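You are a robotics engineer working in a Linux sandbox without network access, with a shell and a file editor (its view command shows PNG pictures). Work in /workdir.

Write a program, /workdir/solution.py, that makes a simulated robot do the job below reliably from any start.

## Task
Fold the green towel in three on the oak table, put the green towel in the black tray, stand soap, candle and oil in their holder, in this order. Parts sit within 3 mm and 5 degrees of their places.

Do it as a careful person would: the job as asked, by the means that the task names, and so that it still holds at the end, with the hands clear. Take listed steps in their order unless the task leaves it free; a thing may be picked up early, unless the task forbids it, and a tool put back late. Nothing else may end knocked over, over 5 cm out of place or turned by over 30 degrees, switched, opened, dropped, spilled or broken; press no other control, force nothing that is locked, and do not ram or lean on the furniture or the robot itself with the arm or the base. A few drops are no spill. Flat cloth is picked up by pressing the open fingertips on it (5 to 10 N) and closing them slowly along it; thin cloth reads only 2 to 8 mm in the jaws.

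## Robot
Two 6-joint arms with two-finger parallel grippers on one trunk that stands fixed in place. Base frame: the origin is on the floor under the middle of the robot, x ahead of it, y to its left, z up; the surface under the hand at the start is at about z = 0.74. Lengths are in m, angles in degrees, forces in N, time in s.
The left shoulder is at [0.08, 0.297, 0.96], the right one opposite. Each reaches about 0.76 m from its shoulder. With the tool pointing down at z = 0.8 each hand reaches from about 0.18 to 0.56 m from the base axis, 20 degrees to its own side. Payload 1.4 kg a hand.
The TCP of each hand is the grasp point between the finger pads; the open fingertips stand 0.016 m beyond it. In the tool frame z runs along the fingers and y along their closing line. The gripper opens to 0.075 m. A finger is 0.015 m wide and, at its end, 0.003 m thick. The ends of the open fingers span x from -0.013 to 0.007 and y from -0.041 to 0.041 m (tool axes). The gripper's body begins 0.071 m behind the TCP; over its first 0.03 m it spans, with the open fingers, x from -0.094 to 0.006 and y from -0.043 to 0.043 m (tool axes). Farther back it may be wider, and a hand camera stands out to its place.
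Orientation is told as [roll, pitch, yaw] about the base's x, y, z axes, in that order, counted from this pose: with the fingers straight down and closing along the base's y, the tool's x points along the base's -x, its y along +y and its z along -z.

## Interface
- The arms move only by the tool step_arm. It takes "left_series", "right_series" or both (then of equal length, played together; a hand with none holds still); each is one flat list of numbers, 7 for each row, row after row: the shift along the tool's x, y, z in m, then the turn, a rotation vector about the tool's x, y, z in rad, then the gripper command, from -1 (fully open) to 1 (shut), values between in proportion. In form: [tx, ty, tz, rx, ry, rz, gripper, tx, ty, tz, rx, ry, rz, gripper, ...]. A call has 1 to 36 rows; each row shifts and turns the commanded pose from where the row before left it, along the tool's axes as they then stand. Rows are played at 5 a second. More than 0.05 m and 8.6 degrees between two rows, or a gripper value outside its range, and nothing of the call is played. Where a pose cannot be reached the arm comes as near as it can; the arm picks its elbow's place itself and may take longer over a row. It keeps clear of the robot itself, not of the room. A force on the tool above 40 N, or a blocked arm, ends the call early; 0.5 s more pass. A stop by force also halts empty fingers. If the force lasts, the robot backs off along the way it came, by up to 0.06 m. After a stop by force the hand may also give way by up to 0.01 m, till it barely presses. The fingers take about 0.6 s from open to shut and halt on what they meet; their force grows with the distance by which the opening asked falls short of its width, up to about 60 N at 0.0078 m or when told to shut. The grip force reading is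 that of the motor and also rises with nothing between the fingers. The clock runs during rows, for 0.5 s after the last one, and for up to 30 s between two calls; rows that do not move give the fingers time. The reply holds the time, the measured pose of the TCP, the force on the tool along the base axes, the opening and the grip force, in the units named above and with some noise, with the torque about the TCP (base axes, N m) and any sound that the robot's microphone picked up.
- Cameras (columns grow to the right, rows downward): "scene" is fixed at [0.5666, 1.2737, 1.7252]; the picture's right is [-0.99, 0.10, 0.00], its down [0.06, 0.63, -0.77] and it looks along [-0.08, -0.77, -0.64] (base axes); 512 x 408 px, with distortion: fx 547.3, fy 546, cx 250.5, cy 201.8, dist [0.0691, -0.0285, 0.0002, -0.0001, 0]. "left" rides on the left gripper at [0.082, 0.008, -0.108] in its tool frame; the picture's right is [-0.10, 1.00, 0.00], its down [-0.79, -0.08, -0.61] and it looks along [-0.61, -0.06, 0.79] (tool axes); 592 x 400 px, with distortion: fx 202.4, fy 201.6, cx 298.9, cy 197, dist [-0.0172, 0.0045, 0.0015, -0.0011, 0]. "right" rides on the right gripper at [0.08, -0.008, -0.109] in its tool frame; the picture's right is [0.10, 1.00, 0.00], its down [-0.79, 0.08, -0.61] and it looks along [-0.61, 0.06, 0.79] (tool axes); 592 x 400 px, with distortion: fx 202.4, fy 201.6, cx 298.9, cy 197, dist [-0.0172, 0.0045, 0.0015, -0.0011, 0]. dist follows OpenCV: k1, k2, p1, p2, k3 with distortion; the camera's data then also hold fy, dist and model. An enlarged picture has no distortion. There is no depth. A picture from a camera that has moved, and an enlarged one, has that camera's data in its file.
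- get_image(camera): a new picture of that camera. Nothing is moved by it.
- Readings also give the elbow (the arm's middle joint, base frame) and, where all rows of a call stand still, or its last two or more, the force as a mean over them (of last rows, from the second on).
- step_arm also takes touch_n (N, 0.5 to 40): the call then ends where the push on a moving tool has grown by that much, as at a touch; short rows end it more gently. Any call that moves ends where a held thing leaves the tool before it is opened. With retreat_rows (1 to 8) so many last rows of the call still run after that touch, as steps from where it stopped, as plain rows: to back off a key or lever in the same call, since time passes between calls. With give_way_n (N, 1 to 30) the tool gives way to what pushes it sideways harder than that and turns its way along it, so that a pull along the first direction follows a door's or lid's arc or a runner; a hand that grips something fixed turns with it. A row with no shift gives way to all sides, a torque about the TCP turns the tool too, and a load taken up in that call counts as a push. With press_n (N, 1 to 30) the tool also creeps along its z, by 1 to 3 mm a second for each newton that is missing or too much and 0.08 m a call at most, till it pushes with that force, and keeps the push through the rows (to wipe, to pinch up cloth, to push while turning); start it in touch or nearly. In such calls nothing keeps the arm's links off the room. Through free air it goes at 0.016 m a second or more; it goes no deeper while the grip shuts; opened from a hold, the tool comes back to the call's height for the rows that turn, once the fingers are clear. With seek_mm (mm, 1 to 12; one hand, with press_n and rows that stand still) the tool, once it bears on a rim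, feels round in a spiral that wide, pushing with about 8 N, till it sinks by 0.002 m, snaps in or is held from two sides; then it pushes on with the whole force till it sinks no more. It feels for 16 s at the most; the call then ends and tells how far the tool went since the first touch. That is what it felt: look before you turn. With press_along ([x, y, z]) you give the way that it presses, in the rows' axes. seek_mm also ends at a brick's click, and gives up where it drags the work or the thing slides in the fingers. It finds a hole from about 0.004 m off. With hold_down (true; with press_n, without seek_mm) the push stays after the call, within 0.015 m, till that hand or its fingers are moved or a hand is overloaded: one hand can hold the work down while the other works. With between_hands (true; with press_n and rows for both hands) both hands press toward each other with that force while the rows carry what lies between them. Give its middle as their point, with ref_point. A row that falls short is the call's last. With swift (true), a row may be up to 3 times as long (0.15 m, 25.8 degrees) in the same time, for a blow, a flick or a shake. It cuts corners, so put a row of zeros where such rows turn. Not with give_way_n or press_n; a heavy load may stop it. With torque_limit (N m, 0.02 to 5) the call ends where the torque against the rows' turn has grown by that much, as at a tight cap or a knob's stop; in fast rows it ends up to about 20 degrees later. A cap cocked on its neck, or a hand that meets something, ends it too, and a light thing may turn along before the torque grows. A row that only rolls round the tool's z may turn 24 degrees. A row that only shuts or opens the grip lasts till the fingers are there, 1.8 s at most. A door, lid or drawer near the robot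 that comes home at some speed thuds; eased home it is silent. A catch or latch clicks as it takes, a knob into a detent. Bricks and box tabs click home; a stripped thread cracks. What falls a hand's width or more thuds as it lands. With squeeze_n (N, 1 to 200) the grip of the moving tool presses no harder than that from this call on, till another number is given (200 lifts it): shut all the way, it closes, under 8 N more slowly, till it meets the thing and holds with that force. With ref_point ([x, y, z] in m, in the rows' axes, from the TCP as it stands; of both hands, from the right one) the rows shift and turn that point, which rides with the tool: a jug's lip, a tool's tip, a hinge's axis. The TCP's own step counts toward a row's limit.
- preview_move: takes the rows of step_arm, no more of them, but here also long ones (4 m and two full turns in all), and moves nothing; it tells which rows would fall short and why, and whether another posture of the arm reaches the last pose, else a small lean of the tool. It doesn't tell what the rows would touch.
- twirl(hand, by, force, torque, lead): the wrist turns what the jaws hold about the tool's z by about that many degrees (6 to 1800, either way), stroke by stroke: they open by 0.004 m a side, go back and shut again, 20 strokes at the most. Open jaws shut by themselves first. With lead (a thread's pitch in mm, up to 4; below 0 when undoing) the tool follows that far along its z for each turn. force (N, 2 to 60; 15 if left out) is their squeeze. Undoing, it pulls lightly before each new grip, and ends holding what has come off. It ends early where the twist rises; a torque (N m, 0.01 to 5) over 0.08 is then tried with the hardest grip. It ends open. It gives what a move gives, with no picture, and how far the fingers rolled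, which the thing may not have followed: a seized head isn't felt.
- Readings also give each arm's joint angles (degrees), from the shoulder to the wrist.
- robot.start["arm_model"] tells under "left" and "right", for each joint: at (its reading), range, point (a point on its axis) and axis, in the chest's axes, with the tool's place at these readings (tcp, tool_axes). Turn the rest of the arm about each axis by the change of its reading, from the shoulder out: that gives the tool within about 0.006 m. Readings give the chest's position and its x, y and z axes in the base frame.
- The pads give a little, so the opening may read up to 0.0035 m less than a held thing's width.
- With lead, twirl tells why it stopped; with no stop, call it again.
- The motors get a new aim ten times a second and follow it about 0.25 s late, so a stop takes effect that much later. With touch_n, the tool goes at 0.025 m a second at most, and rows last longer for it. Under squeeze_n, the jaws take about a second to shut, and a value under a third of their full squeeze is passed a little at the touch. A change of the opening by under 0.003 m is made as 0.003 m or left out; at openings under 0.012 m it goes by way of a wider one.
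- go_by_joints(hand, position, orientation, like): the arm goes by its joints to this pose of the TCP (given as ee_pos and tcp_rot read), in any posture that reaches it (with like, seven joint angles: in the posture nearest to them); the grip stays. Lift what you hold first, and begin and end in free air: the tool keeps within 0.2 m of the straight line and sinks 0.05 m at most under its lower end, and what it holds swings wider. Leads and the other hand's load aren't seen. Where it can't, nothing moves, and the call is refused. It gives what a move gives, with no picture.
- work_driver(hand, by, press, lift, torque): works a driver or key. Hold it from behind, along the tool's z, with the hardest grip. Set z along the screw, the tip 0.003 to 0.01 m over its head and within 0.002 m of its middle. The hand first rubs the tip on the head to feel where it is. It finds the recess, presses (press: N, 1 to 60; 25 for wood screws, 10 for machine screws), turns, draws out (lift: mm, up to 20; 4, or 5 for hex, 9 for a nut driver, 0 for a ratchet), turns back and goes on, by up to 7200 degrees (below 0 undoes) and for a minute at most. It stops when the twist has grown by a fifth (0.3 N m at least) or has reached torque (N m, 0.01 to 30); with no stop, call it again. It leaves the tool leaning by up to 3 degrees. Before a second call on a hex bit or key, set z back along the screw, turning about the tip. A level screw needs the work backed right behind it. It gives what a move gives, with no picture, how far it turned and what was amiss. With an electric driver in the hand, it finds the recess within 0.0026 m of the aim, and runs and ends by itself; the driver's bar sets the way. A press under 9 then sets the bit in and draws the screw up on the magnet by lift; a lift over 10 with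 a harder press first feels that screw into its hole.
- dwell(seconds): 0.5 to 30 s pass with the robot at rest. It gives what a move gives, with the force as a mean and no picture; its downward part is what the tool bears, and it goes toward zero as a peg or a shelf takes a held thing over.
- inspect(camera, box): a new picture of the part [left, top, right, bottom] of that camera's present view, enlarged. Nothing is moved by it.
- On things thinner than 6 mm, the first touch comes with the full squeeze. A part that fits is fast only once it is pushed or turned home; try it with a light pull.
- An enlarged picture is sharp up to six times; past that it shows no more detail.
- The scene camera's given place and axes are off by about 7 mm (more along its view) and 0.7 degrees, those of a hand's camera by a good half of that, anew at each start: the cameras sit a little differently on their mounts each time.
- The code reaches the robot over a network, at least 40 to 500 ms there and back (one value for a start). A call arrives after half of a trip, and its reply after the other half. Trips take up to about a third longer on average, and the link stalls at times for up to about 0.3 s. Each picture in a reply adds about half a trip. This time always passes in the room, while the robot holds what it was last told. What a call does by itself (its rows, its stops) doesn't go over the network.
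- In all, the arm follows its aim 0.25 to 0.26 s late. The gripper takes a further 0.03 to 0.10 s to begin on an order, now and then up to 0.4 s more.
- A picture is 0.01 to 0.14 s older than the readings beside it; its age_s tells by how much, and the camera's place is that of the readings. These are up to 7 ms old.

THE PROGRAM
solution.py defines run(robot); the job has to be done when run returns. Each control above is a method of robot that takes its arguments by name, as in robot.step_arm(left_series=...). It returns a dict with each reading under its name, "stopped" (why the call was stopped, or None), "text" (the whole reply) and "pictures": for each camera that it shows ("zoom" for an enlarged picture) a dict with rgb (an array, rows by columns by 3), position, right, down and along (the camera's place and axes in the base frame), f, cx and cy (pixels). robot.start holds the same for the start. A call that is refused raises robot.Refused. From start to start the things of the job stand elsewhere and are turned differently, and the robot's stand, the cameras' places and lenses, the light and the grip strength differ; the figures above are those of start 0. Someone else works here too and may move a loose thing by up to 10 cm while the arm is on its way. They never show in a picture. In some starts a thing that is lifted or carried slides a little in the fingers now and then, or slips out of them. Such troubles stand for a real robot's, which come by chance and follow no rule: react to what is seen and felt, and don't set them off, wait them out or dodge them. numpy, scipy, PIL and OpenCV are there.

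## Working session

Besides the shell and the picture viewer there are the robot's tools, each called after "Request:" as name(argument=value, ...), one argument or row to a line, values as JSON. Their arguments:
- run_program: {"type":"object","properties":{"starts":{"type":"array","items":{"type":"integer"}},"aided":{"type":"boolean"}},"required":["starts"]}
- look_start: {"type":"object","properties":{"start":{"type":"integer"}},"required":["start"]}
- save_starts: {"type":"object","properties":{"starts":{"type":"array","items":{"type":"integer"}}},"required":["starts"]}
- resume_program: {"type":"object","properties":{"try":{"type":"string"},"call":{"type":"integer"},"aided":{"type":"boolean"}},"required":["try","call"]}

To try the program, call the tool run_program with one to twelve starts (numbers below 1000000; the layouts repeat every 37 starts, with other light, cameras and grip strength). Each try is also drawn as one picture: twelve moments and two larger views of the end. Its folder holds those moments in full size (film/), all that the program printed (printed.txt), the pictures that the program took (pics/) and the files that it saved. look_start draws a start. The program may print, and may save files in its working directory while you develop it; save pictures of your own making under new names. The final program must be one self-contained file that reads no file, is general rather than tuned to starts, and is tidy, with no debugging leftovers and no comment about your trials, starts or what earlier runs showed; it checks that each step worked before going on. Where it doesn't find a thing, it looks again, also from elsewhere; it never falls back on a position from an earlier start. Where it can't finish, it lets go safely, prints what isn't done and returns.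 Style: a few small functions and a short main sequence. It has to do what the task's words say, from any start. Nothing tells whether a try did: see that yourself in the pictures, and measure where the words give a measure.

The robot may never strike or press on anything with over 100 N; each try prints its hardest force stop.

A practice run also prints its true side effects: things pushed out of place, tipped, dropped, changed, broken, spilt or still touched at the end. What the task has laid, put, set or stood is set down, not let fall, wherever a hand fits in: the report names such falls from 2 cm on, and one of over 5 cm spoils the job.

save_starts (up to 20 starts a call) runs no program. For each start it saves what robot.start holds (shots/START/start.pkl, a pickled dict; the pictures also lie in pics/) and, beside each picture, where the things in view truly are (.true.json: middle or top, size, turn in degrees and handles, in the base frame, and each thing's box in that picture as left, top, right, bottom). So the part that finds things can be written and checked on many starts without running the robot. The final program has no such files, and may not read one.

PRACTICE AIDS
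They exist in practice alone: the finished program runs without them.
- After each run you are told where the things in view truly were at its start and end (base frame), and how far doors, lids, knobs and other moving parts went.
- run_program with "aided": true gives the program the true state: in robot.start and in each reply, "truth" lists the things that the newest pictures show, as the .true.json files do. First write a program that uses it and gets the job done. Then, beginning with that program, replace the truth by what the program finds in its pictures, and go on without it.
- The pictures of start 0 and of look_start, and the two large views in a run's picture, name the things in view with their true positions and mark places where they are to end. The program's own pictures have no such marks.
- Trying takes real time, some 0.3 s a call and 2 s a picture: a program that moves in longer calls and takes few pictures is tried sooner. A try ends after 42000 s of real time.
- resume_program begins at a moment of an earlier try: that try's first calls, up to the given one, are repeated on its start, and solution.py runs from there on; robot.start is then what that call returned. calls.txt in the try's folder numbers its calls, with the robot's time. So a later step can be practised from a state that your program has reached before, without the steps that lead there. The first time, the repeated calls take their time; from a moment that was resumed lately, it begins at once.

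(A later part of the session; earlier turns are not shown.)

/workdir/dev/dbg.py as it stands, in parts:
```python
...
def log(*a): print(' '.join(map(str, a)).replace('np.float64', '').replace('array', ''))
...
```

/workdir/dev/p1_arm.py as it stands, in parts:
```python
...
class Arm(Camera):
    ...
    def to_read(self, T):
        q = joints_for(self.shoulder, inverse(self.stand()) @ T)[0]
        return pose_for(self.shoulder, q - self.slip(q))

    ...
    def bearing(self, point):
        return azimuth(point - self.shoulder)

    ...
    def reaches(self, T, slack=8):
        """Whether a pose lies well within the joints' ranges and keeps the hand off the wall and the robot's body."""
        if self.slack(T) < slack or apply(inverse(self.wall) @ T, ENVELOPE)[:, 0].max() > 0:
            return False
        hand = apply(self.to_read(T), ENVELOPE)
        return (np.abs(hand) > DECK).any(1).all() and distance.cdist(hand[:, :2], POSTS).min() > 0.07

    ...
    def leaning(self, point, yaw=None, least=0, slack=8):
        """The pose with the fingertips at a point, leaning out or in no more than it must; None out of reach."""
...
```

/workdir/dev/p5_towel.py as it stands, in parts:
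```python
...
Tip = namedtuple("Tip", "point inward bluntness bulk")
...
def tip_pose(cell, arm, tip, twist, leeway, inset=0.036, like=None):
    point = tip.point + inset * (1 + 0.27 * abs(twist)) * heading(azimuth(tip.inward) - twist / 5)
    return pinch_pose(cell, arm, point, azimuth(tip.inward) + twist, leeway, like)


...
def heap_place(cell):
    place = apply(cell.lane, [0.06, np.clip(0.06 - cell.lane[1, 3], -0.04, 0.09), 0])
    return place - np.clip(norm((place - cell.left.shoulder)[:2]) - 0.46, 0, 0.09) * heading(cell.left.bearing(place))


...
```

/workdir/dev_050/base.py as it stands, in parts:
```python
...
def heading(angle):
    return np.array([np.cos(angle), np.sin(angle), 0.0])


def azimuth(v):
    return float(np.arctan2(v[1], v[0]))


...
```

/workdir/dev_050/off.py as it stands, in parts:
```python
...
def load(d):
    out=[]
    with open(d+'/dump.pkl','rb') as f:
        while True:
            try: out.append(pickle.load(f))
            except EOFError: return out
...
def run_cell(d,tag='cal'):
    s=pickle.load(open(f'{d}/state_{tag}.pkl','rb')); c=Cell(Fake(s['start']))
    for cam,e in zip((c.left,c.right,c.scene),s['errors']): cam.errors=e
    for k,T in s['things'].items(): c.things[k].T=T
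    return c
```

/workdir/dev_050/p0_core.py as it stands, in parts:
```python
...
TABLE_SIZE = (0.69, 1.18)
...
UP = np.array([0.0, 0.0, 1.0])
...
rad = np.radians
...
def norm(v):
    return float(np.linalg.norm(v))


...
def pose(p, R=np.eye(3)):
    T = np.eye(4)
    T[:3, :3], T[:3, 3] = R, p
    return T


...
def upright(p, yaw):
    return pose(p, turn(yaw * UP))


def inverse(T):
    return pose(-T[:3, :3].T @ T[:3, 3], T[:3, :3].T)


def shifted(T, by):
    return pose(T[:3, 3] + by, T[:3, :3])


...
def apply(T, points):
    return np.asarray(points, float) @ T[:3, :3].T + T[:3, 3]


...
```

View /workdir/tmp/a.png

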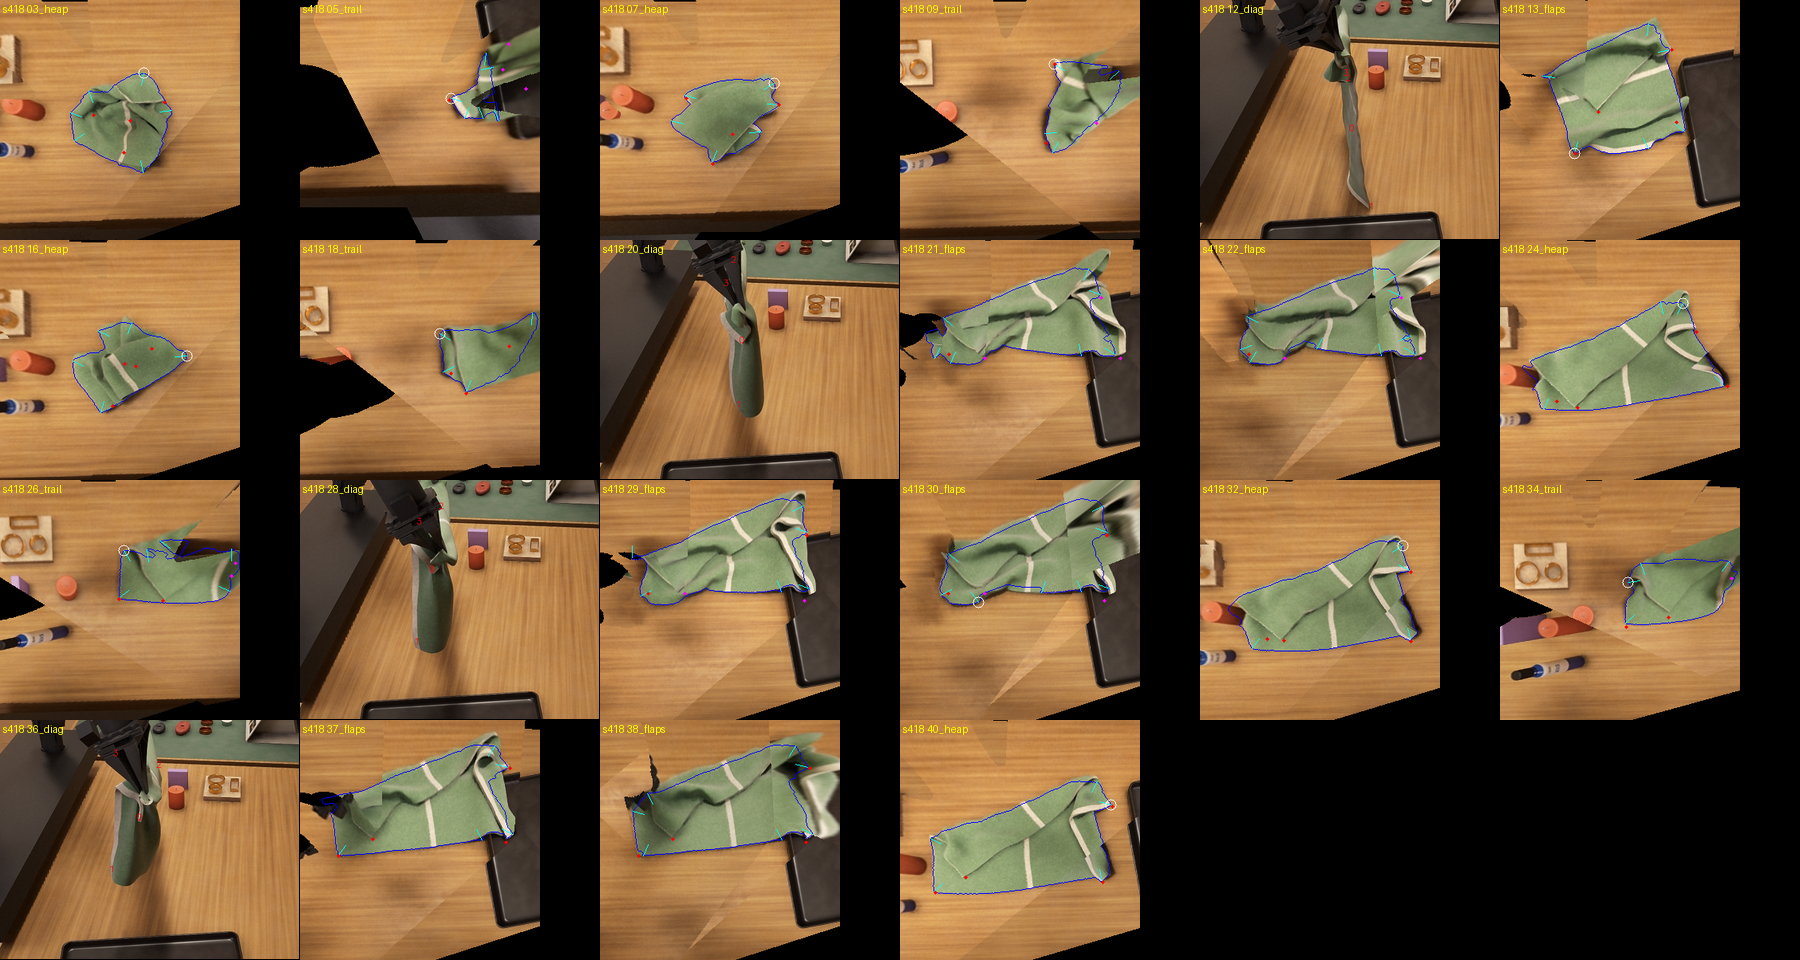

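```bash
cd /workdir; cat > dev/t50.py <<'E'
import glob,re,sys,collections
lo=int(sys.argv[1]) if sys.argv[1:] else 40
ab={'a corner of the towel is out of reach':'reach','no second corner':'nocorner','does not lie flat':'notflat','does not lie open':'notopen',"end does not lie":'endflat','left the tool':'slip','slipped':'slip','folded in three':'notfolded','folded in the tray':'tray','cannot be pinched':'nopinch'}
n=0;first=0
for p in sorted(glob.glob('/workdir/runs/*_start*/log.txt')):
    r=int(p.split('/')[-2][:3])
    if r<lo or r==55: continue
    L=open(p).read().splitlines()
    if not any(l.startswith(('P r','FLAP')) for l in L): continue
    seq=[]
    for l in L:
        if l.startswith('FAILED') and 'do_towel' in l:
            k=next((v for a,v in ab.items() if a in l),l[7:47]); st=re.findall(r"'(\w+)'",l[l.rindex('['):])
            seq.append(k+('@'+st[min(4,len(st)-1) if 'take_short_edge' in st else min(3,len(st)-1)] if k in('reach','slip','nopinch') or k not in ab.values() else ''))
    n+=1; first+=not seq
    ok=any(l.startswith(('PLAN','SURVEY')) for l in L[max([i for i,l in enumerate(L) if l.startswith('FAILED') and 'do_towel' in l]+[0]):])
    if seq: print(p.split('/')[-2],' '.join(seq),'OK' if ok else '--')
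print(n,first)
E
python dev/t50.py 43
```

```text
049_start207 notopen OK
049_start208 nocorner notflat reach@pinch_tip reach@pinch_tip OK
049_start5319 nocorner OK
049_start7 nocorner OK
050_start208 nocorner reach@pinch_tip OK
050_start304 the tray is out of reach ['do_towel', 'l@over_tray reach@pinch_tip reach@pinch_tip the tray is out of reach ['do_towel', 'l@over_tray OK
051_start45 reach@pinch_tip OK
052_start8 reach@pinch_tip a hand did not get where it was sent ['d@lay_flap a move was stopped: stopped in row 20 (r@lay_flap notopen reach@pinch_tip nocorner --
056_start410 reach@pinch_tip reach@pinch_tip reach@draw_out endflat nocorner notflat --
056_start412 nocorner OK
056_start418 reach@pinch_tip slip@lead nocorner reach@pinch_tip nocorner slip@draw_out --
57 46
```

```bash
cd /workdir; cat dev/t31.py | head -40; sed -n 1,136p dev/dbg.py
```

```text
exec(open('/workdir/dev/off.py').read())
import re
def views(d):
    out=[]
    with open(d+'/views.pkl','rb') as f:
        while True:
            try: out.append(pickle.load(f))
            except EOFError: return out
def mk(e):
    v=View.__new__(View);v.rgb=(e['rgb'] if 'rgb' in e else cv2.imdecode(e['jpg'],1)).astype(np.float32)/255;v.size=np.array(v.rgb.shape[1::-1]);v.T=v.stated=e['T'];v.f=e['f'];v.c=e['c'];v.dist=np.zeros(5);v.hand=e['hand']
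    v.hidden=np.unpackbits(e['hidden'])[:v.rgb.size//3].reshape(v.rgb.shape[:2])>0
    th=new_things()
    for k,T in e['things'].items(): th[k].T=T
    return v,th
def cases(pat):
  for d in sorted(glob.glob('/workdir/runs/%s_start*'%pat)):
    if not glob.glob(d+'/views.pkl'): continue
    V=views(d);parts=re.split(r'\nholder ',open(d+'/log.txt').read())[1:]
    for i,p in zip([i for i,e in enumerate(V) if e['tag']=='seat'],parts):
        taps=[np.array(t.split(),float) for t in re.findall(r'\ntap \[[^]]*\] \[([^]]*)\]',p.split('PLAN')[0])]
        if taps and 'SEATED' in p.split('PLAN')[0]: yield d[14:].replace('_start','s'),V[i-1],V[i],taps
if __name__=='__main__':
  E=[]
  for d,h,s,taps in cases('03[78]'):
    v,th=mk(h);it=th[h['name']];T0=it.T
    a=refine(it,v,(0.012,0.006,0.003,0.0015),(0.002,0.002,0.003,0,0,0.02*(it.name=='soap')));di=1000*(it.T-T0)[:3,3];yi=np.degrees(turn_between(T0,it.T))[2]
    v,th=mk(s);H=th['holder'];T0=H.T
    b=refine(H,v,(0.006,0.003,0.0015),(0.003,0.003,0.003,0,0,0.03));P=[*SEATS[it.name],PLATE];dh=1000*(apply(H.T,P)-apply(T0,P))
    E.append(np.r_[taps[-1],taps[-1]-(dh-di)])
    print(d,it.name[:4],len(taps),'%.2f %.2f'%(a,b),di.round(1),dh.round(1),'pred',(dh-di).round(1),'was',taps[-1],round(yi,1))
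  print(np.sqrt(np.mean(np.square(E),0)),np.median(np.abs(E),0))


# ---- development harness (not part of the final program)
import sys, time, pickle, traceback, os
np.set_printoptions(precision=3, suppress=True, linewidth=220)
NAMES={'table':'oak table','tray':'black tray','holder':'stone holder','soap':'guest soap','candle':'votive candle','oil':'bath oil','towel':'green towel'}
class Spy:
    def __init__(s, robot):
        s.r, s.start, s.Refused, s.n, s.truth, s.t0 = robot, robot.start, robot.Refused, 0, {}, time.time()
        s.note(robot.start)
    def note(s, r):
        for t in r.get('truth', []) or []: s.truth[t['name']] = t
    def __getattr__(s, name):
        def call(**kw):
            t = time.time(); r = getattr(s.r, name)(**kw); s.n += 1; s.note(r)
            if 'time' in r and 'left_ee_pos' in r:
                arms = [a for a in ('left', 'right') if a + '_series' in kw]
                extra = [l for l in r['text'].split('\n') if 'short' in l or not l.startswith(('left', 'right', 'chest', 'time', 'stopped'))]
                print('  #%d t=%.0f/%.0f' % (s.n, r['time'], time.time() - s.t0), *['%s%d %s w%.1f F%s' % (a[0].upper(), len(kw[a + '_series']) // 7, np.array(r[a + '_ee_pos']), 1000 * r[a + '_grip_width'], np.round(r[a + '_ft_force']).astype(int)) for a in arms],
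                      {k: v for k, v in kw.items() if 'series' not in k} or '', (r['stopped'] or '')[:110], extra or '', [r[a + '_joint angles'] for a in arms] if 'force on' in (r['stopped'] or '') or 'blocked' in (r['stopped'] or '') or 'short by' in r['text'] else '')
            return r
        return call
def log(*a): print(' '.join(map(str, a)).replace('np.float64', '').replace('array', ''))
def save_state(cell, tag):
    d = dict(n=cell.robot.n, read=[a.read[:3, 3] for a in cell.arms], first=cell.scene.first, errors=[c.errors for c in (cell.left, cell.right, cell.scene)], things={k: t.T for k, t in cell.things.items()},
             opening=[a.opening for a in cell.arms], start=cell.robot.start, extra=getattr(cell, 'extra', {}), lane=cell.lane, homes={t.name: T for t, T in cell.homes.items()}, seated={i.name: T for i, T in cell.seated.items()})
    pickle.dump(d, open('state_%s.pkl' % tag, 'wb')); pickle.dump(d, open('state_%s.%d.pkl' % (tag, cell.robot.n), 'wb')); print('STATE', tag, 'call', cell.robot.n)
def load_state(robot, tag):
    """Find the saved state that belongs to this resumed moment."""
    import glob
    now = robot.start
    for f in sorted(glob.glob('/workdir/runs/*/state_%s.*pkl' % tag), reverse=True):
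        d = pickle.load(open(f, 'rb'))
        if 'read' not in d or max(norm(p - now[a + '_ee_pos']) for p, a in zip(d['read'], ('left', 'right'))) > 0.004: continue
        print('loaded', f)
        robot.start = d['start']; cell = Cell(robot); robot.n = d['n']
        for c, e in zip((cell.left, cell.right, cell.scene), d['errors']): c.errors = e
        for k, T in d['things'].items(): cell.things[k].T = T
        cell.homes = {cell.things[n]: T for n, T in d.get('homes', {}).items()}
        for a, o in zip(cell.arms, d['opening']): a.take(now); a.opening = o
        cell.extra, cell.lane = d['extra'], d.get('lane'); cell.seated.update({cell.things[n]: T for n, T in d.get('seated', {}).items()})
        cell.left.wall = cell.right.wall = cell.table.T @ pose([TABLE_SIZE[0] / 2, 0, 0])
        return cell
def truth(cell, name):
    return cell.robot.truth.get(NAMES[name])
def mine(cell, p):
    """True points in the calibrated frame."""
    return apply(upright(0, cell.scene.errors[6]), p) + getattr(cell, 'extra', {}).get('gauge', 0)
def report_things(cell):
    cell.extra['gauge'] = 0
    cell.extra['gauge'] = at(np.mean([cell.things[n].T[:3, 3] - mine(cell, truth(cell, n)['centre']) for n in ('soap', 'candle')], 0), 0)
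    for n, t in cell.things.items():
        k = truth(cell, n) or (cell.robot.truth.get('guest tray') if n == 'tray' else None)
        if k and t.T is not None:
            print('   ', n, ((t.T[:2, 3] - mine(cell, k.get('centre', k.get('top')))[:2]) * 1000).round(1),
                  round(wrap(np.degrees(azimuth(t.T[:3, 0]) - cell.scene.errors[6]) - k['yaw'] - (90 if n in ('table', 'tray') else 0), 360 if n == 'holder' else 180), 1))
def img8(v): return np.ascontiguousarray((np.clip(v.rgb if hasattr(v, 'rgb') else v, 0, 1) * 255).astype(np.uint8))
SHOT = [0]
def shot(im, tag):
    SHOT[0] += 1; cv2.imwrite('dbg_%02d_%s.png' % (SHOT[0], tag), (im if getattr(im, 'dtype', 0) == np.uint8 else img8(im))[..., ::-1])
def run(robot):
    sys.stdout = open('log.txt', 'w', buffering=1)
    try: experiment(Spy(robot))
    except Exception: traceback.print_exc(file=sys.stdout); print('EXC', file=sys.stderr)
def corners(cell, tag=None, c=None, size=0.36):
    v = cell.scene.look()
    t = truth(cell, 'towel')
    k = mine(cell, np.array(t['own_corners'])) if t else np.zeros((0, 3))
    if tag:
        m = np.array(c)
        z = cell.scene.zoom(v, [m + d for d in ring(size, 0, count=8) * 0.8] + [m + [0, 0, 0.1]]); im = img8(z)
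        for i, p in enumerate(z.pixels(k)): cv2.putText(im, str(i), tuple(np.clip(p, -999, 999).astype(int)), 0, 0.5, (255, 0, 0), 1)
        shot(im, tag)
    return k
def handshot(arm, tag):
    shot(img8(arm.look())[:300, 100:490].copy(), tag)
def show_plan(cell, plan, tag, marks=()):
    """Top view: robot at the bottom, its left on the left."""
    im = np.zeros((*plan.grid.shape[:2], 3), np.uint8)
    for v in plan.views:
        px = v.pixels(plan.grid); ok = v.shows(px, 1) & (sample(hidden_by_robot(cell, v), px) < 0.5); im[ok] = img8(sample(v.rgb, px))[ok]
    cv2.drawContours(im, cv2.findContours(plan.mask.astype(np.uint8), cv2.RETR_LIST, cv2.CHAIN_APPROX_NONE)[0], -1, (0, 0, 255), 1)
    px = lambda p: tuple(int(round(a)) for a in plan.cell_of(p))
    for tip in plan.tips: cv2.line(im, px(tip.point), px(tip.point + 0.03 * tip.inward), (0, 255, 255), 1)
    for p in marks: cv2.circle(im, px(p), 7, (255, 255, 255), 1)
    t = truth(cell, 'towel')
    if t:
        for i, p in enumerate(mine(cell, np.array(t['own_corners']))): cv2.circle(im, px(p), 2, (255, 0, 0) if p[2] < 0.76 else (255, 0, 255), -1)
    shot(np.ascontiguousarray(im.transpose(1, 0, 2)[::-1, ::-1]), tag)
def true_pose(cell, thing):
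    k = truth(cell, thing.name)
    if k and 'gauge' in cell.extra: return upright(mine(cell, k.get('centre', k.get('top'))), rad(k.get('yaw', 0)) + cell.scene.errors[6])
def true_error(cell, thing):
    T = true_pose(cell, thing)
    if T is not None: return np.r_[1000 * (thing.middle - T[:3, 3]), wrap(np.degrees(azimuth(thing.T[:3, 0]) - azimuth(T[:3, 0])), 180) * (thing.name in ('soap', 'holder'))].round(1)
def true_in_holder(cell, item):
    H, T = true_pose(cell, cell.holder), true_pose(cell, item)
    if T is not None:
        R = inverse(H) @ T; return item.name, (1000 * (R[:2, 3] - SEATS[item.name])).round(1), round(T[2, 3] - item.size[2] / 2 - TABLE, 4), round(wrap(np.degrees(azimuth(R[:3, 0])), 180), 1)
def show_fit(view, things, tag):
    im = img8(view); im[view.hidden] //= 2
    for t in things:
        loops = [t.outline(view)] + ([rectangle(s, PLATE + h, SEATS[n]) if not r else ring(r, PLATE + h, SEATS[n]) for n, (s, r, h) in RIMS.items()] if t.name == 'holder' else [])
        for l in loops: cv2.polylines(im, [(np.clip(view.pixels(apply(t.T, l)), -1e4, 1e4) * 16).round().astype(np.int32)], True, (0, 255, 255), 1, cv2.LINE_AA, 4)
    shot(im, tag)
def in_tray(cell):
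    t = truth(cell, 'towel')
    if not t: return ''
    F = true_pose(cell, cell.tray); F = F if F is not None else cell.tray.T @ upright(0, np.pi / 2)
    return (1000 * apply(inverse(F), mine(cell, t['centre']))[:2]).round()
def attempt(f, *a):
    try: return f(*a) or True
    except Failed as e: print('FAILED', f.__name__, e, [x.name for x in traceback.extract_tb(e.__traceback__)][1:])
def grips(cell):
    if 'truth' not in cell.robot.start: return ''
    k = corners(cell); out = []
    for a in filter(holds_cloth, cell.arms):
        d = np.linalg.norm(k - a.tip, axis=1); out.append('%s:c%d@%d' % (a.name[0], d.argmin(), 1000 * d.min()))
    return ' '.join(out)
def pack_truth(cell):
    t = truth(cell, 'towel')
    if not t: return ''
    k = mine(cell, np.array(t['own_corners'])); lo = k[np.argsort(k[:, 2])[:2]]; e = lo[0] - lo[1]; F = upright(at(lo.mean(0), TABLE), azimuth(e))
    k = apply(inverse(F), k[np.argsort(k[:, 2])]); k[:, 1] = abs(k[:, 1])
    return (1000 * k).round().astype(int).tolist(), t['lies_open'], t['top_z']
def dump(cell, tag, view, thing):
    with open('views.pkl', 'ab') as f:
        pickle.dump(dict(tag=tag, name=thing.name, jpg=cv2.imencode('.jpg', img8(view), [1, 97, cv2.IMWRITE_JPEG_SAMPLING_FACTOR, cv2.IMWRITE_JPEG_SAMPLING_FACTOR_444])[1], T=view.T, f=view.f, c=view.c, hidden=np.packbits(view.hidden), hand=getattr(view, 'hand', None), things={k: t.T for k, t in cell.things.items()}, true=true_pose(cell, thing), raw=truth(cell, thing.name)), f)
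def in_lane(cell):
    if 'truth' not in cell.robot.start: return ''
    k = apply(inverse(cell.lane), corners(cell)); k = k[np.argsort(k[:, 2])]
    k = np.vstack([p[np.argsort(-p[:, 1])] for p in (k[:2], k[2:])])
    return (1000 * k).round().astype(int).tolist()
def start_number(robot):
    p = np.array(robot.start['pictures']['scene']['position'])
    return min(map(int, os.listdir('/workdir/shots')), key=lambda n: norm(p - pickle.load(open('/workdir/shots/%d/start.pkl' % n, 'rb'))['pictures']['scene']['position']))
```

```bash
cd /workdir; python - <<'E'
import glob,os
from PIL import Image, ImageDraw
ds=['049_start207','049_start208','049_start5319','049_start7','050_start208','056_start410','056_start412']
w=290;h=230
W=Image.new('RGB',(w*6,h*len(ds)))
for r,d in enumerate(ds):
    fs=sorted(glob.glob(f'runs/{d}/dbg_*.png'),key=lambda f:int(os.path.basename(f).split('_')[1]))
    fs=[f for f in fs if f.split('_')[-1][:-4] in('heap','close','trail','diag','flaps')][:6]
    for k,f in enumerate(fs):
        im=Image.open(f).convert('RGB');s=min(w/im.width,h/im.height);im=im.resize((int(im.width*s),int(im.height*s)),Image.LANCZOS);ImageDraw.Draw(im).text((3,3),d+' '+os.path.basename(f)[4:-4],fill=(255,255,0));W.paste(im,(w*k,h*r))
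W.save('tmp/a.png')
E
```

```text
(no output)
```

View /workdir/tmp/a.png

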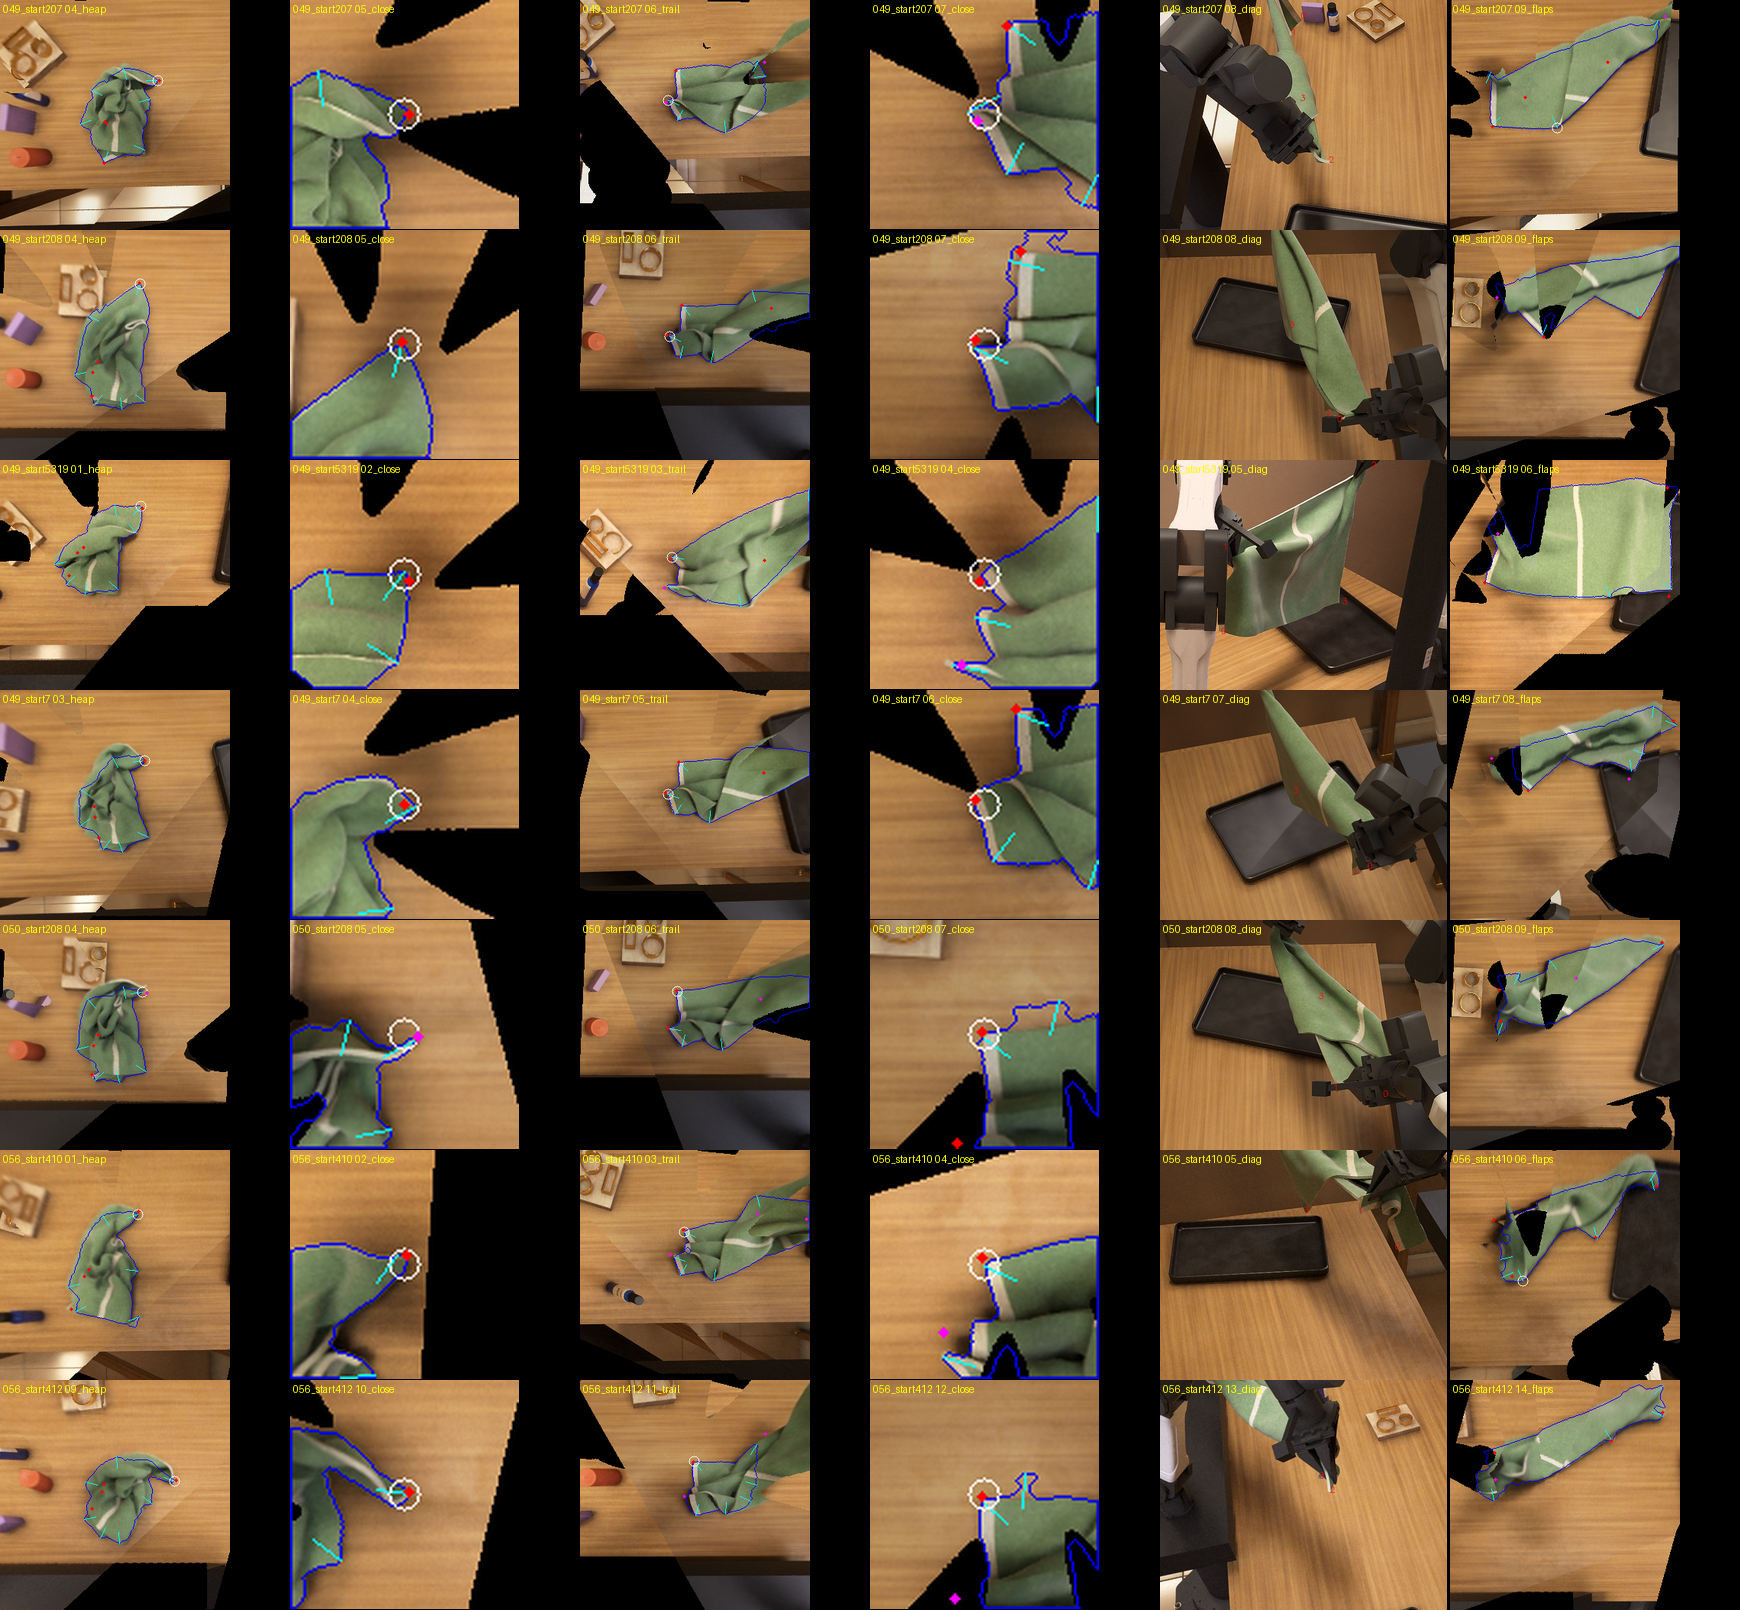

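```bash
cd /workdir; cat dev/off.py; cat dev/t46.py | head -30; for d in 049_start208 050_start208 050_start304 051_start45 056_start410 056_start418; do echo == $d; grep -E '^(FAILED a corner|LANE|END|FLAP|P )' runs/$d/log.txt | cut -c1-34 | grep -B1 -E "FAILED|LANE" | grep -v '^--' | tr '\n' ';'; echo; done
```

```text
# offline helpers
import glob
exec(''.join(open(f).read() for f in sorted(glob.glob('/workdir/dev/p[0-9]_*.py'))))
import pickle,json,time,sys
from PIL import Image
np.set_printoptions(precision=3,suppress=True,linewidth=220)
NAMES={'table':'oak table','tray':'black tray','holder':'stone holder','soap':'guest soap','candle':'votive candle','oil':'bath oil','towel':'green towel'}
def load(d):
    out=[]
    with open(d+'/dump.pkl','rb') as f:
        while True:
            try: out.append(pickle.load(f))
            except EOFError: return out
class Fake:
    def __init__(s,start): s.start=start
def img(v): return np.ascontiguousarray((np.clip(v.rgb,0,1)*255).astype(np.uint8))
def sheet(ims,cols,w,path='/workdir/tmp/a.png'):
    h=max(int(im.shape[0]*w/im.shape[1]) for im in ims);W=Image.new('RGB',(w*min(cols,len(ims)),h*((len(ims)+cols-1)//cols)))
    for k,im in enumerate(ims): W.paste(Image.fromarray(im).resize((w,int(im.shape[0]*w/im.shape[1])),Image.LANCZOS),(w*(k%cols),h*(k//cols)))
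    W.save(path)
def draw(im,v,pts,col=(0,255,255),closed=True):
    cv2.polylines(im,[(np.clip(v.pixels(pts),-1e4,1e4)*16).round().astype(np.int32)],closed,col,1,cv2.LINE_AA,4)
def true_things(truth):
    th=new_things();tr={t['name']:t for t in truth}
    for n,t in th.items():
        k=tr.get(NAMES[n]) or (tr.get('guest tray') if n=='tray' else None)
        if k: t.T=upright(at(k.get('centre',k.get('top')),TABLE),rad(k['yaw']+(90 if n in('table','tray') else 0)))
    return th
def picture(f):
    p=json.load(open(f[:-4]+'.json'));p['rgb']=np.asarray(Image.open(f).convert('RGB'));return p
def fake_cell(st): return Cell(Fake(pickle.load(open(f'/workdir/shots/{st}/start.pkl','rb'))))
def run_cell(d,tag='cal'):
    s=pickle.load(open(f'{d}/state_{tag}.pkl','rb')); c=Cell(Fake(s['start']))
    for cam,e in zip((c.left,c.right,c.scene),s['errors']): cam.errors=e
    for k,T in s['things'].items(): c.things[k].T=T
    return c
__name__='x'
exec(open('/workdir/dev/t40.py').read())
from multiprocessing import Pool
def layout(n):
    c,tr=still(740000+n); raw=[]
    for st in STARTS:
        if st%37==n:
            for f in glob.glob(f'/workdir/shots/{st}/pics/*.true.json'):
                j=json.load(open(f)); raw+=j if isinstance(j,list) else j['things']
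    tr=true_things(raw)
    for k,t in c.things.items(): t.T=tr[k].T
    if c.table.T is None:
        v=c.scene.look(); c.table.T=best_rectangle(v,c.table,v.mask("wood")*0.5,rad(np.arange(-60,61,2)),0.012)[1]
    k=np.array([t for t in raw if t['name']=='green towel'][0]['own_corners'])
    c.heap=np.vstack([p+ring(0.05,0.03,count=8) for p in np.linspace(k[0],k[2],10)[1:-1]])
    for a in c.arms: a.read=a.to_read(a.parked())
    return c
def one(n):
    c=layout(n); c.lane=choose_lane(c); out=[n,c.lane[:2,3]]
    for item in sorted(c.items,key=lambda item:-item.middle[1]):
        if intrusion(c,c.lane,item.middle)>0:
            try:
                t=way_aside(c,item,True); item.T=t.place.T@inverse(t.pick.T)@item.T
                out.append('%s d%d r%d'%(item.name,1000*intrusion(c,c.lane,item.middle),1000*(distance.cdist([item.middle[:2]],c.obstacles(item)[:,:2]).min()-item.size[0]/2)))
            except Failed as e: out.append('FAIL '+item.name)
    return out
if sys.argv[0].endswith('t46.py'):
    for n in range(37):
        o=one(n)
        if len(o)>2: print(*o,flush=True)
== 049_start208
LANE [ 0.3  -0.27] 0;END [ 0.37 -0.33] -163 0.39 [115  ;FAILED a corner of the towel is ou;END [ 0.41 -0.19] -105 0.42 [ 13  ;FAILED a corner of the towel is ou;
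== 050_start208
LANE [ 0.3  -0.27] 0;END [ 0.44 -0.01] -134 0.3 [-3 -4 ;FAILED a corner of the towel is ou;
== 050_start304
LANE [ 0.38 -0.11] 5;END [ 0.65 -0.1 ] -149 0.29 [36 -8;FAILED a corner of the towel is ou;END [ 0.56 -0.11] -131 0.31 [-2 -1;FAILED a corner of the towel is ou;
== 051_start45
LANE [ 0.37 -0.1 ] 0;FLAP 0.059;FAILED a corner of the towel is ou;
== 056_start410
LANE [ 0.35 -0.09] 0;FLAP 0.138;FAILED a corner of the towel is ou;FLAP 0.225;FAILED a corner of the towel is ou;FAILED a corner of the towel is ou;
== 056_start418
LANE [ 0.33 -0.06] 0;END [ 0.36 -0.24] -107 0.27 [ 5 -4;FAILED a corner of the towel is ou;FLAP 0.115;FAILED a corner of the towel is ou;
```

```bash
cd /workdir; cat > dev/t51.py <<'E'
exec(open('/workdir/dev/off.py').read())
def log(*a): pass
for run in ('056_start410','056_start418','056_start412','056_start416','056_start415'):
    c=run_cell('/workdir/runs/'+run,'clear'); s=pickle.load(open('/workdir/runs/'+run+'/state_clear.pkl','rb')); c.lane=s['lane']; cell=c
    c.left.wall = c.right.wall = c.table.T @ pose([TABLE_SIZE[0] / 2, 0, 0])
    end = upright(apply(cell.lane, [0.25, np.clip(0.07 - cell.lane[1, 3], -0.07, 0.05), 0]), azimuth(cell.lane[:3, 0]) / 2 + rad(14))
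    end = shifted(end, min(0.64 - norm((end[:3, 3] - cell.left.shoulder)[:2]), 0) * heading(cell.left.bearing(end[:3, 3])))
    end = shifted(end, -max(apply(inverse(cell.right.wall) @ end, [0, -0.42, 0])[0] + 0.1, 0) * cell.right.wall[:3, 0])
    p=apply(end,[0,0,0.035]); yaw=azimuth(-end[:3,1])+rad(90)
    print(run,c.lane[:2,3],p,'heap',heap_place(c))
    rows=['']*7
    for dp in ([0,0,0],[-0.03,0.06,0.0],[-0.05,0.1,0.02],[-0.03,0.0,0.08]):
        T=c.left.leaning(p+dp,yaw); c.left.read=c.left.to_read(T)
        for i,u in enumerate(np.arange(-0.16,-0.29,-0.02)):
            for v in np.arange(0.08,-0.2,-0.02):
                tip=Tip(apply(end,[u,v,0.004]),heading(azimuth(-apply(end,[u,v,0])+end[:3,3])-rad(40)),0,0)
                rows[i]+=next((str(k) for k,l in enumerate((0,30,75)) if tip_pose(c,c.right,tip,rad(45),l) is not None),'.')
            rows[i]+='   '
    print('\n'.join(rows))
    for z in (0.5,0.55,0.6):
        T=c.right.leaning(heap_place(c)+z*UP); print(z, None if T is None else (round(np.degrees(np.arccos(-T[2,2]))),c.right.reaches(T)),end=' ')
    print()
E
python dev/t51.py
```

```text
056_start410 [ 0.35 -0.09] [ 0.6   -0.04   0.775] heap [0.409 0.001 0.74 ]
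....21000000000   ..1000000000000   200000000000000   ....21000000000   
....10000000000   .21000000000000   100000000000000   ....20000000000   
...100000000000   100000000000000   000000000000000   ....10000000000   
000000000000000   000000000000000   000000000000000   ...100000000000   
000000000000000   000000000000000   000000000000000   000000000000000   
000000000000001   000000000000001   000000000000001   000000000000001   
000000000000012   000000000000012   000000000000012   000000000000012   
0.5 (64, np.True_) 0.55 (74, np.True_) 0.6 (84, np.True_) 
056_start418 [ 0.33 -0.06] [ 0.58  -0.01   0.775] heap [0.39 0.03 0.74]
......100000000   ...200000000000   .21000000000000   .....2100000000   
......100000000   ..2100000000000   110000000000000   .....2000000000   
.....1000000000   ..1000000000000   100000000000000   .....1000000000   
001100000000000   000000000000000   000000000000000   ....10000000000   
000000000000000   000000000000000   000000000000000   000000000000000   
000000000000000   000000000000000   000000000000000   000000000000000   
000000000000000   000000000000000   000000000000000   000000000000000   
0.5 (64, np.True_) 0.55 (74, np.True_) 0.6 (84, np.True_) 
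056_start412 [ 0.3  -0.26] [ 0.503 -0.162  0.775] heap [ 0.312 -0.094  0.74 ]
...210000000000   .11000000000000   000000000000000   ...210000000000   
...100000000000   110000000000000   000000000000000   ...100000000000   
.12100000000000   110000000000000   000000000000000   ..2200000000000   
112100000000000   100000000000000   000000000000000   221100000000000   
121000000000000   110000000000000   000000000000000   221100000000000   
211000000000000   110000000000000   000000000000000   211100000000000   
211000000000000   110000000000000   000000000000000   111100000000000   
0.5 (52, np.True_) 0.55 (64, np.True_) 0.6 (76, np.True_) 
056_start416 [ 0.38 -0.03] [0.63  0.02  0.775] heap [0.44 0.06 0.74]
....10000000001   .21000000000001   100000000000001   ...210000000001   
...210000000001   .10000000000001   100000000000001   ...210000000001   
...100000000001   100000000000001   000000000000001   ...210000000001   
000000000000001   000000000000001   000000000000001   ...100000000001   
000000000000001   000000000000001   000000000000001   110000000000001   
000000000000001   000000000000001   000000000000001   000000000000001   
000000000000001   000000000000001   000000000000001   000000000000001   
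0.5 (72, np.True_) 0.55 (80, np.True_) 0.6 (90, np.True_) 
056_start415 [ 0.37 -0.1 ] [0.549 0.016 0.775] heap [0.413 0.005 0.74 ]
.....2000000000   ..2100000000000   110000000000000   .....1000000000   
.....0000000000   .10000000000000   000000000000000   ....21000000000   
000000000000000   000000000000000   000000000000000   ....10000000000   
000000000000000   000000000000000   000000000000000   000000000000000   
000000000000000   000000000000000   000000000000000   000000000000000   
000000000000000   000000000000000   000000000000000   110000000000000   
000000000000000   000000000000000   000000000000000   111000000000000   
0.5 (64, np.True_) 0.55 (74, np.True_) 0.6 (84, np.True_) 
```

```bash
cd /workdir; grep -B10 -m2 'FAILED a corner' runs/056_start410/log.txt | tail -12 | cut -c1-160; python - <<'E'
import cv2,numpy as np
a=[cv2.resize(cv2.imread(f'/workdir/runs/056_start410/dbg_{n}.png'),(600,600)) for n in ('13_flaps','14_fail')]
cv2.imwrite('/workdir/tmp/a.png',np.hstack(a))
E
```

```text
--
  #159 t=281/558 L2 [ 0.384 -0.056  1.1  ] w4.0 F[-2  0 -3] R2 [ 0.47  -0.457  1.121] w5.8 F[3 0 3]    
S 424 l:c1@35 r:c2@27
  #163 t=286/577 L20 [ 0.596 -0.046  0.802] w4.0 F[ 8 -7 -2] R20 [ 0.69  -0.45   0.823] w5.8 F[0 2 0]    
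FLAP 0.225
  #165 t=289/585 R7 [ 0.696 -0.458  0.826] w55.1 F[4 0 0]    
  #166 t=290/588 R3 [ 0.696 -0.459  0.905] w55.1 F[ 9 -3  1]    
  #167 t=294/599 R17 [ 0.385 -0.129  0.964] w55.1 F[3 2 1]    
TROUBLE a corner of the towel is out of reach
  #173 t=298/608 L4 [ 0.596 -0.04   0.799] w74.9 F[ 3 -1 -1] R4 [ 0.384 -0.129  0.964] w74.9 F[1 1 0]    
Trouble: a corner of the towel is out of reach
FAILED a corner of the towel is out of reach ['do_towel', 'fold_towel', 'spread_out', 'take_short_edge', 'pinch_tip', 'aim']
```

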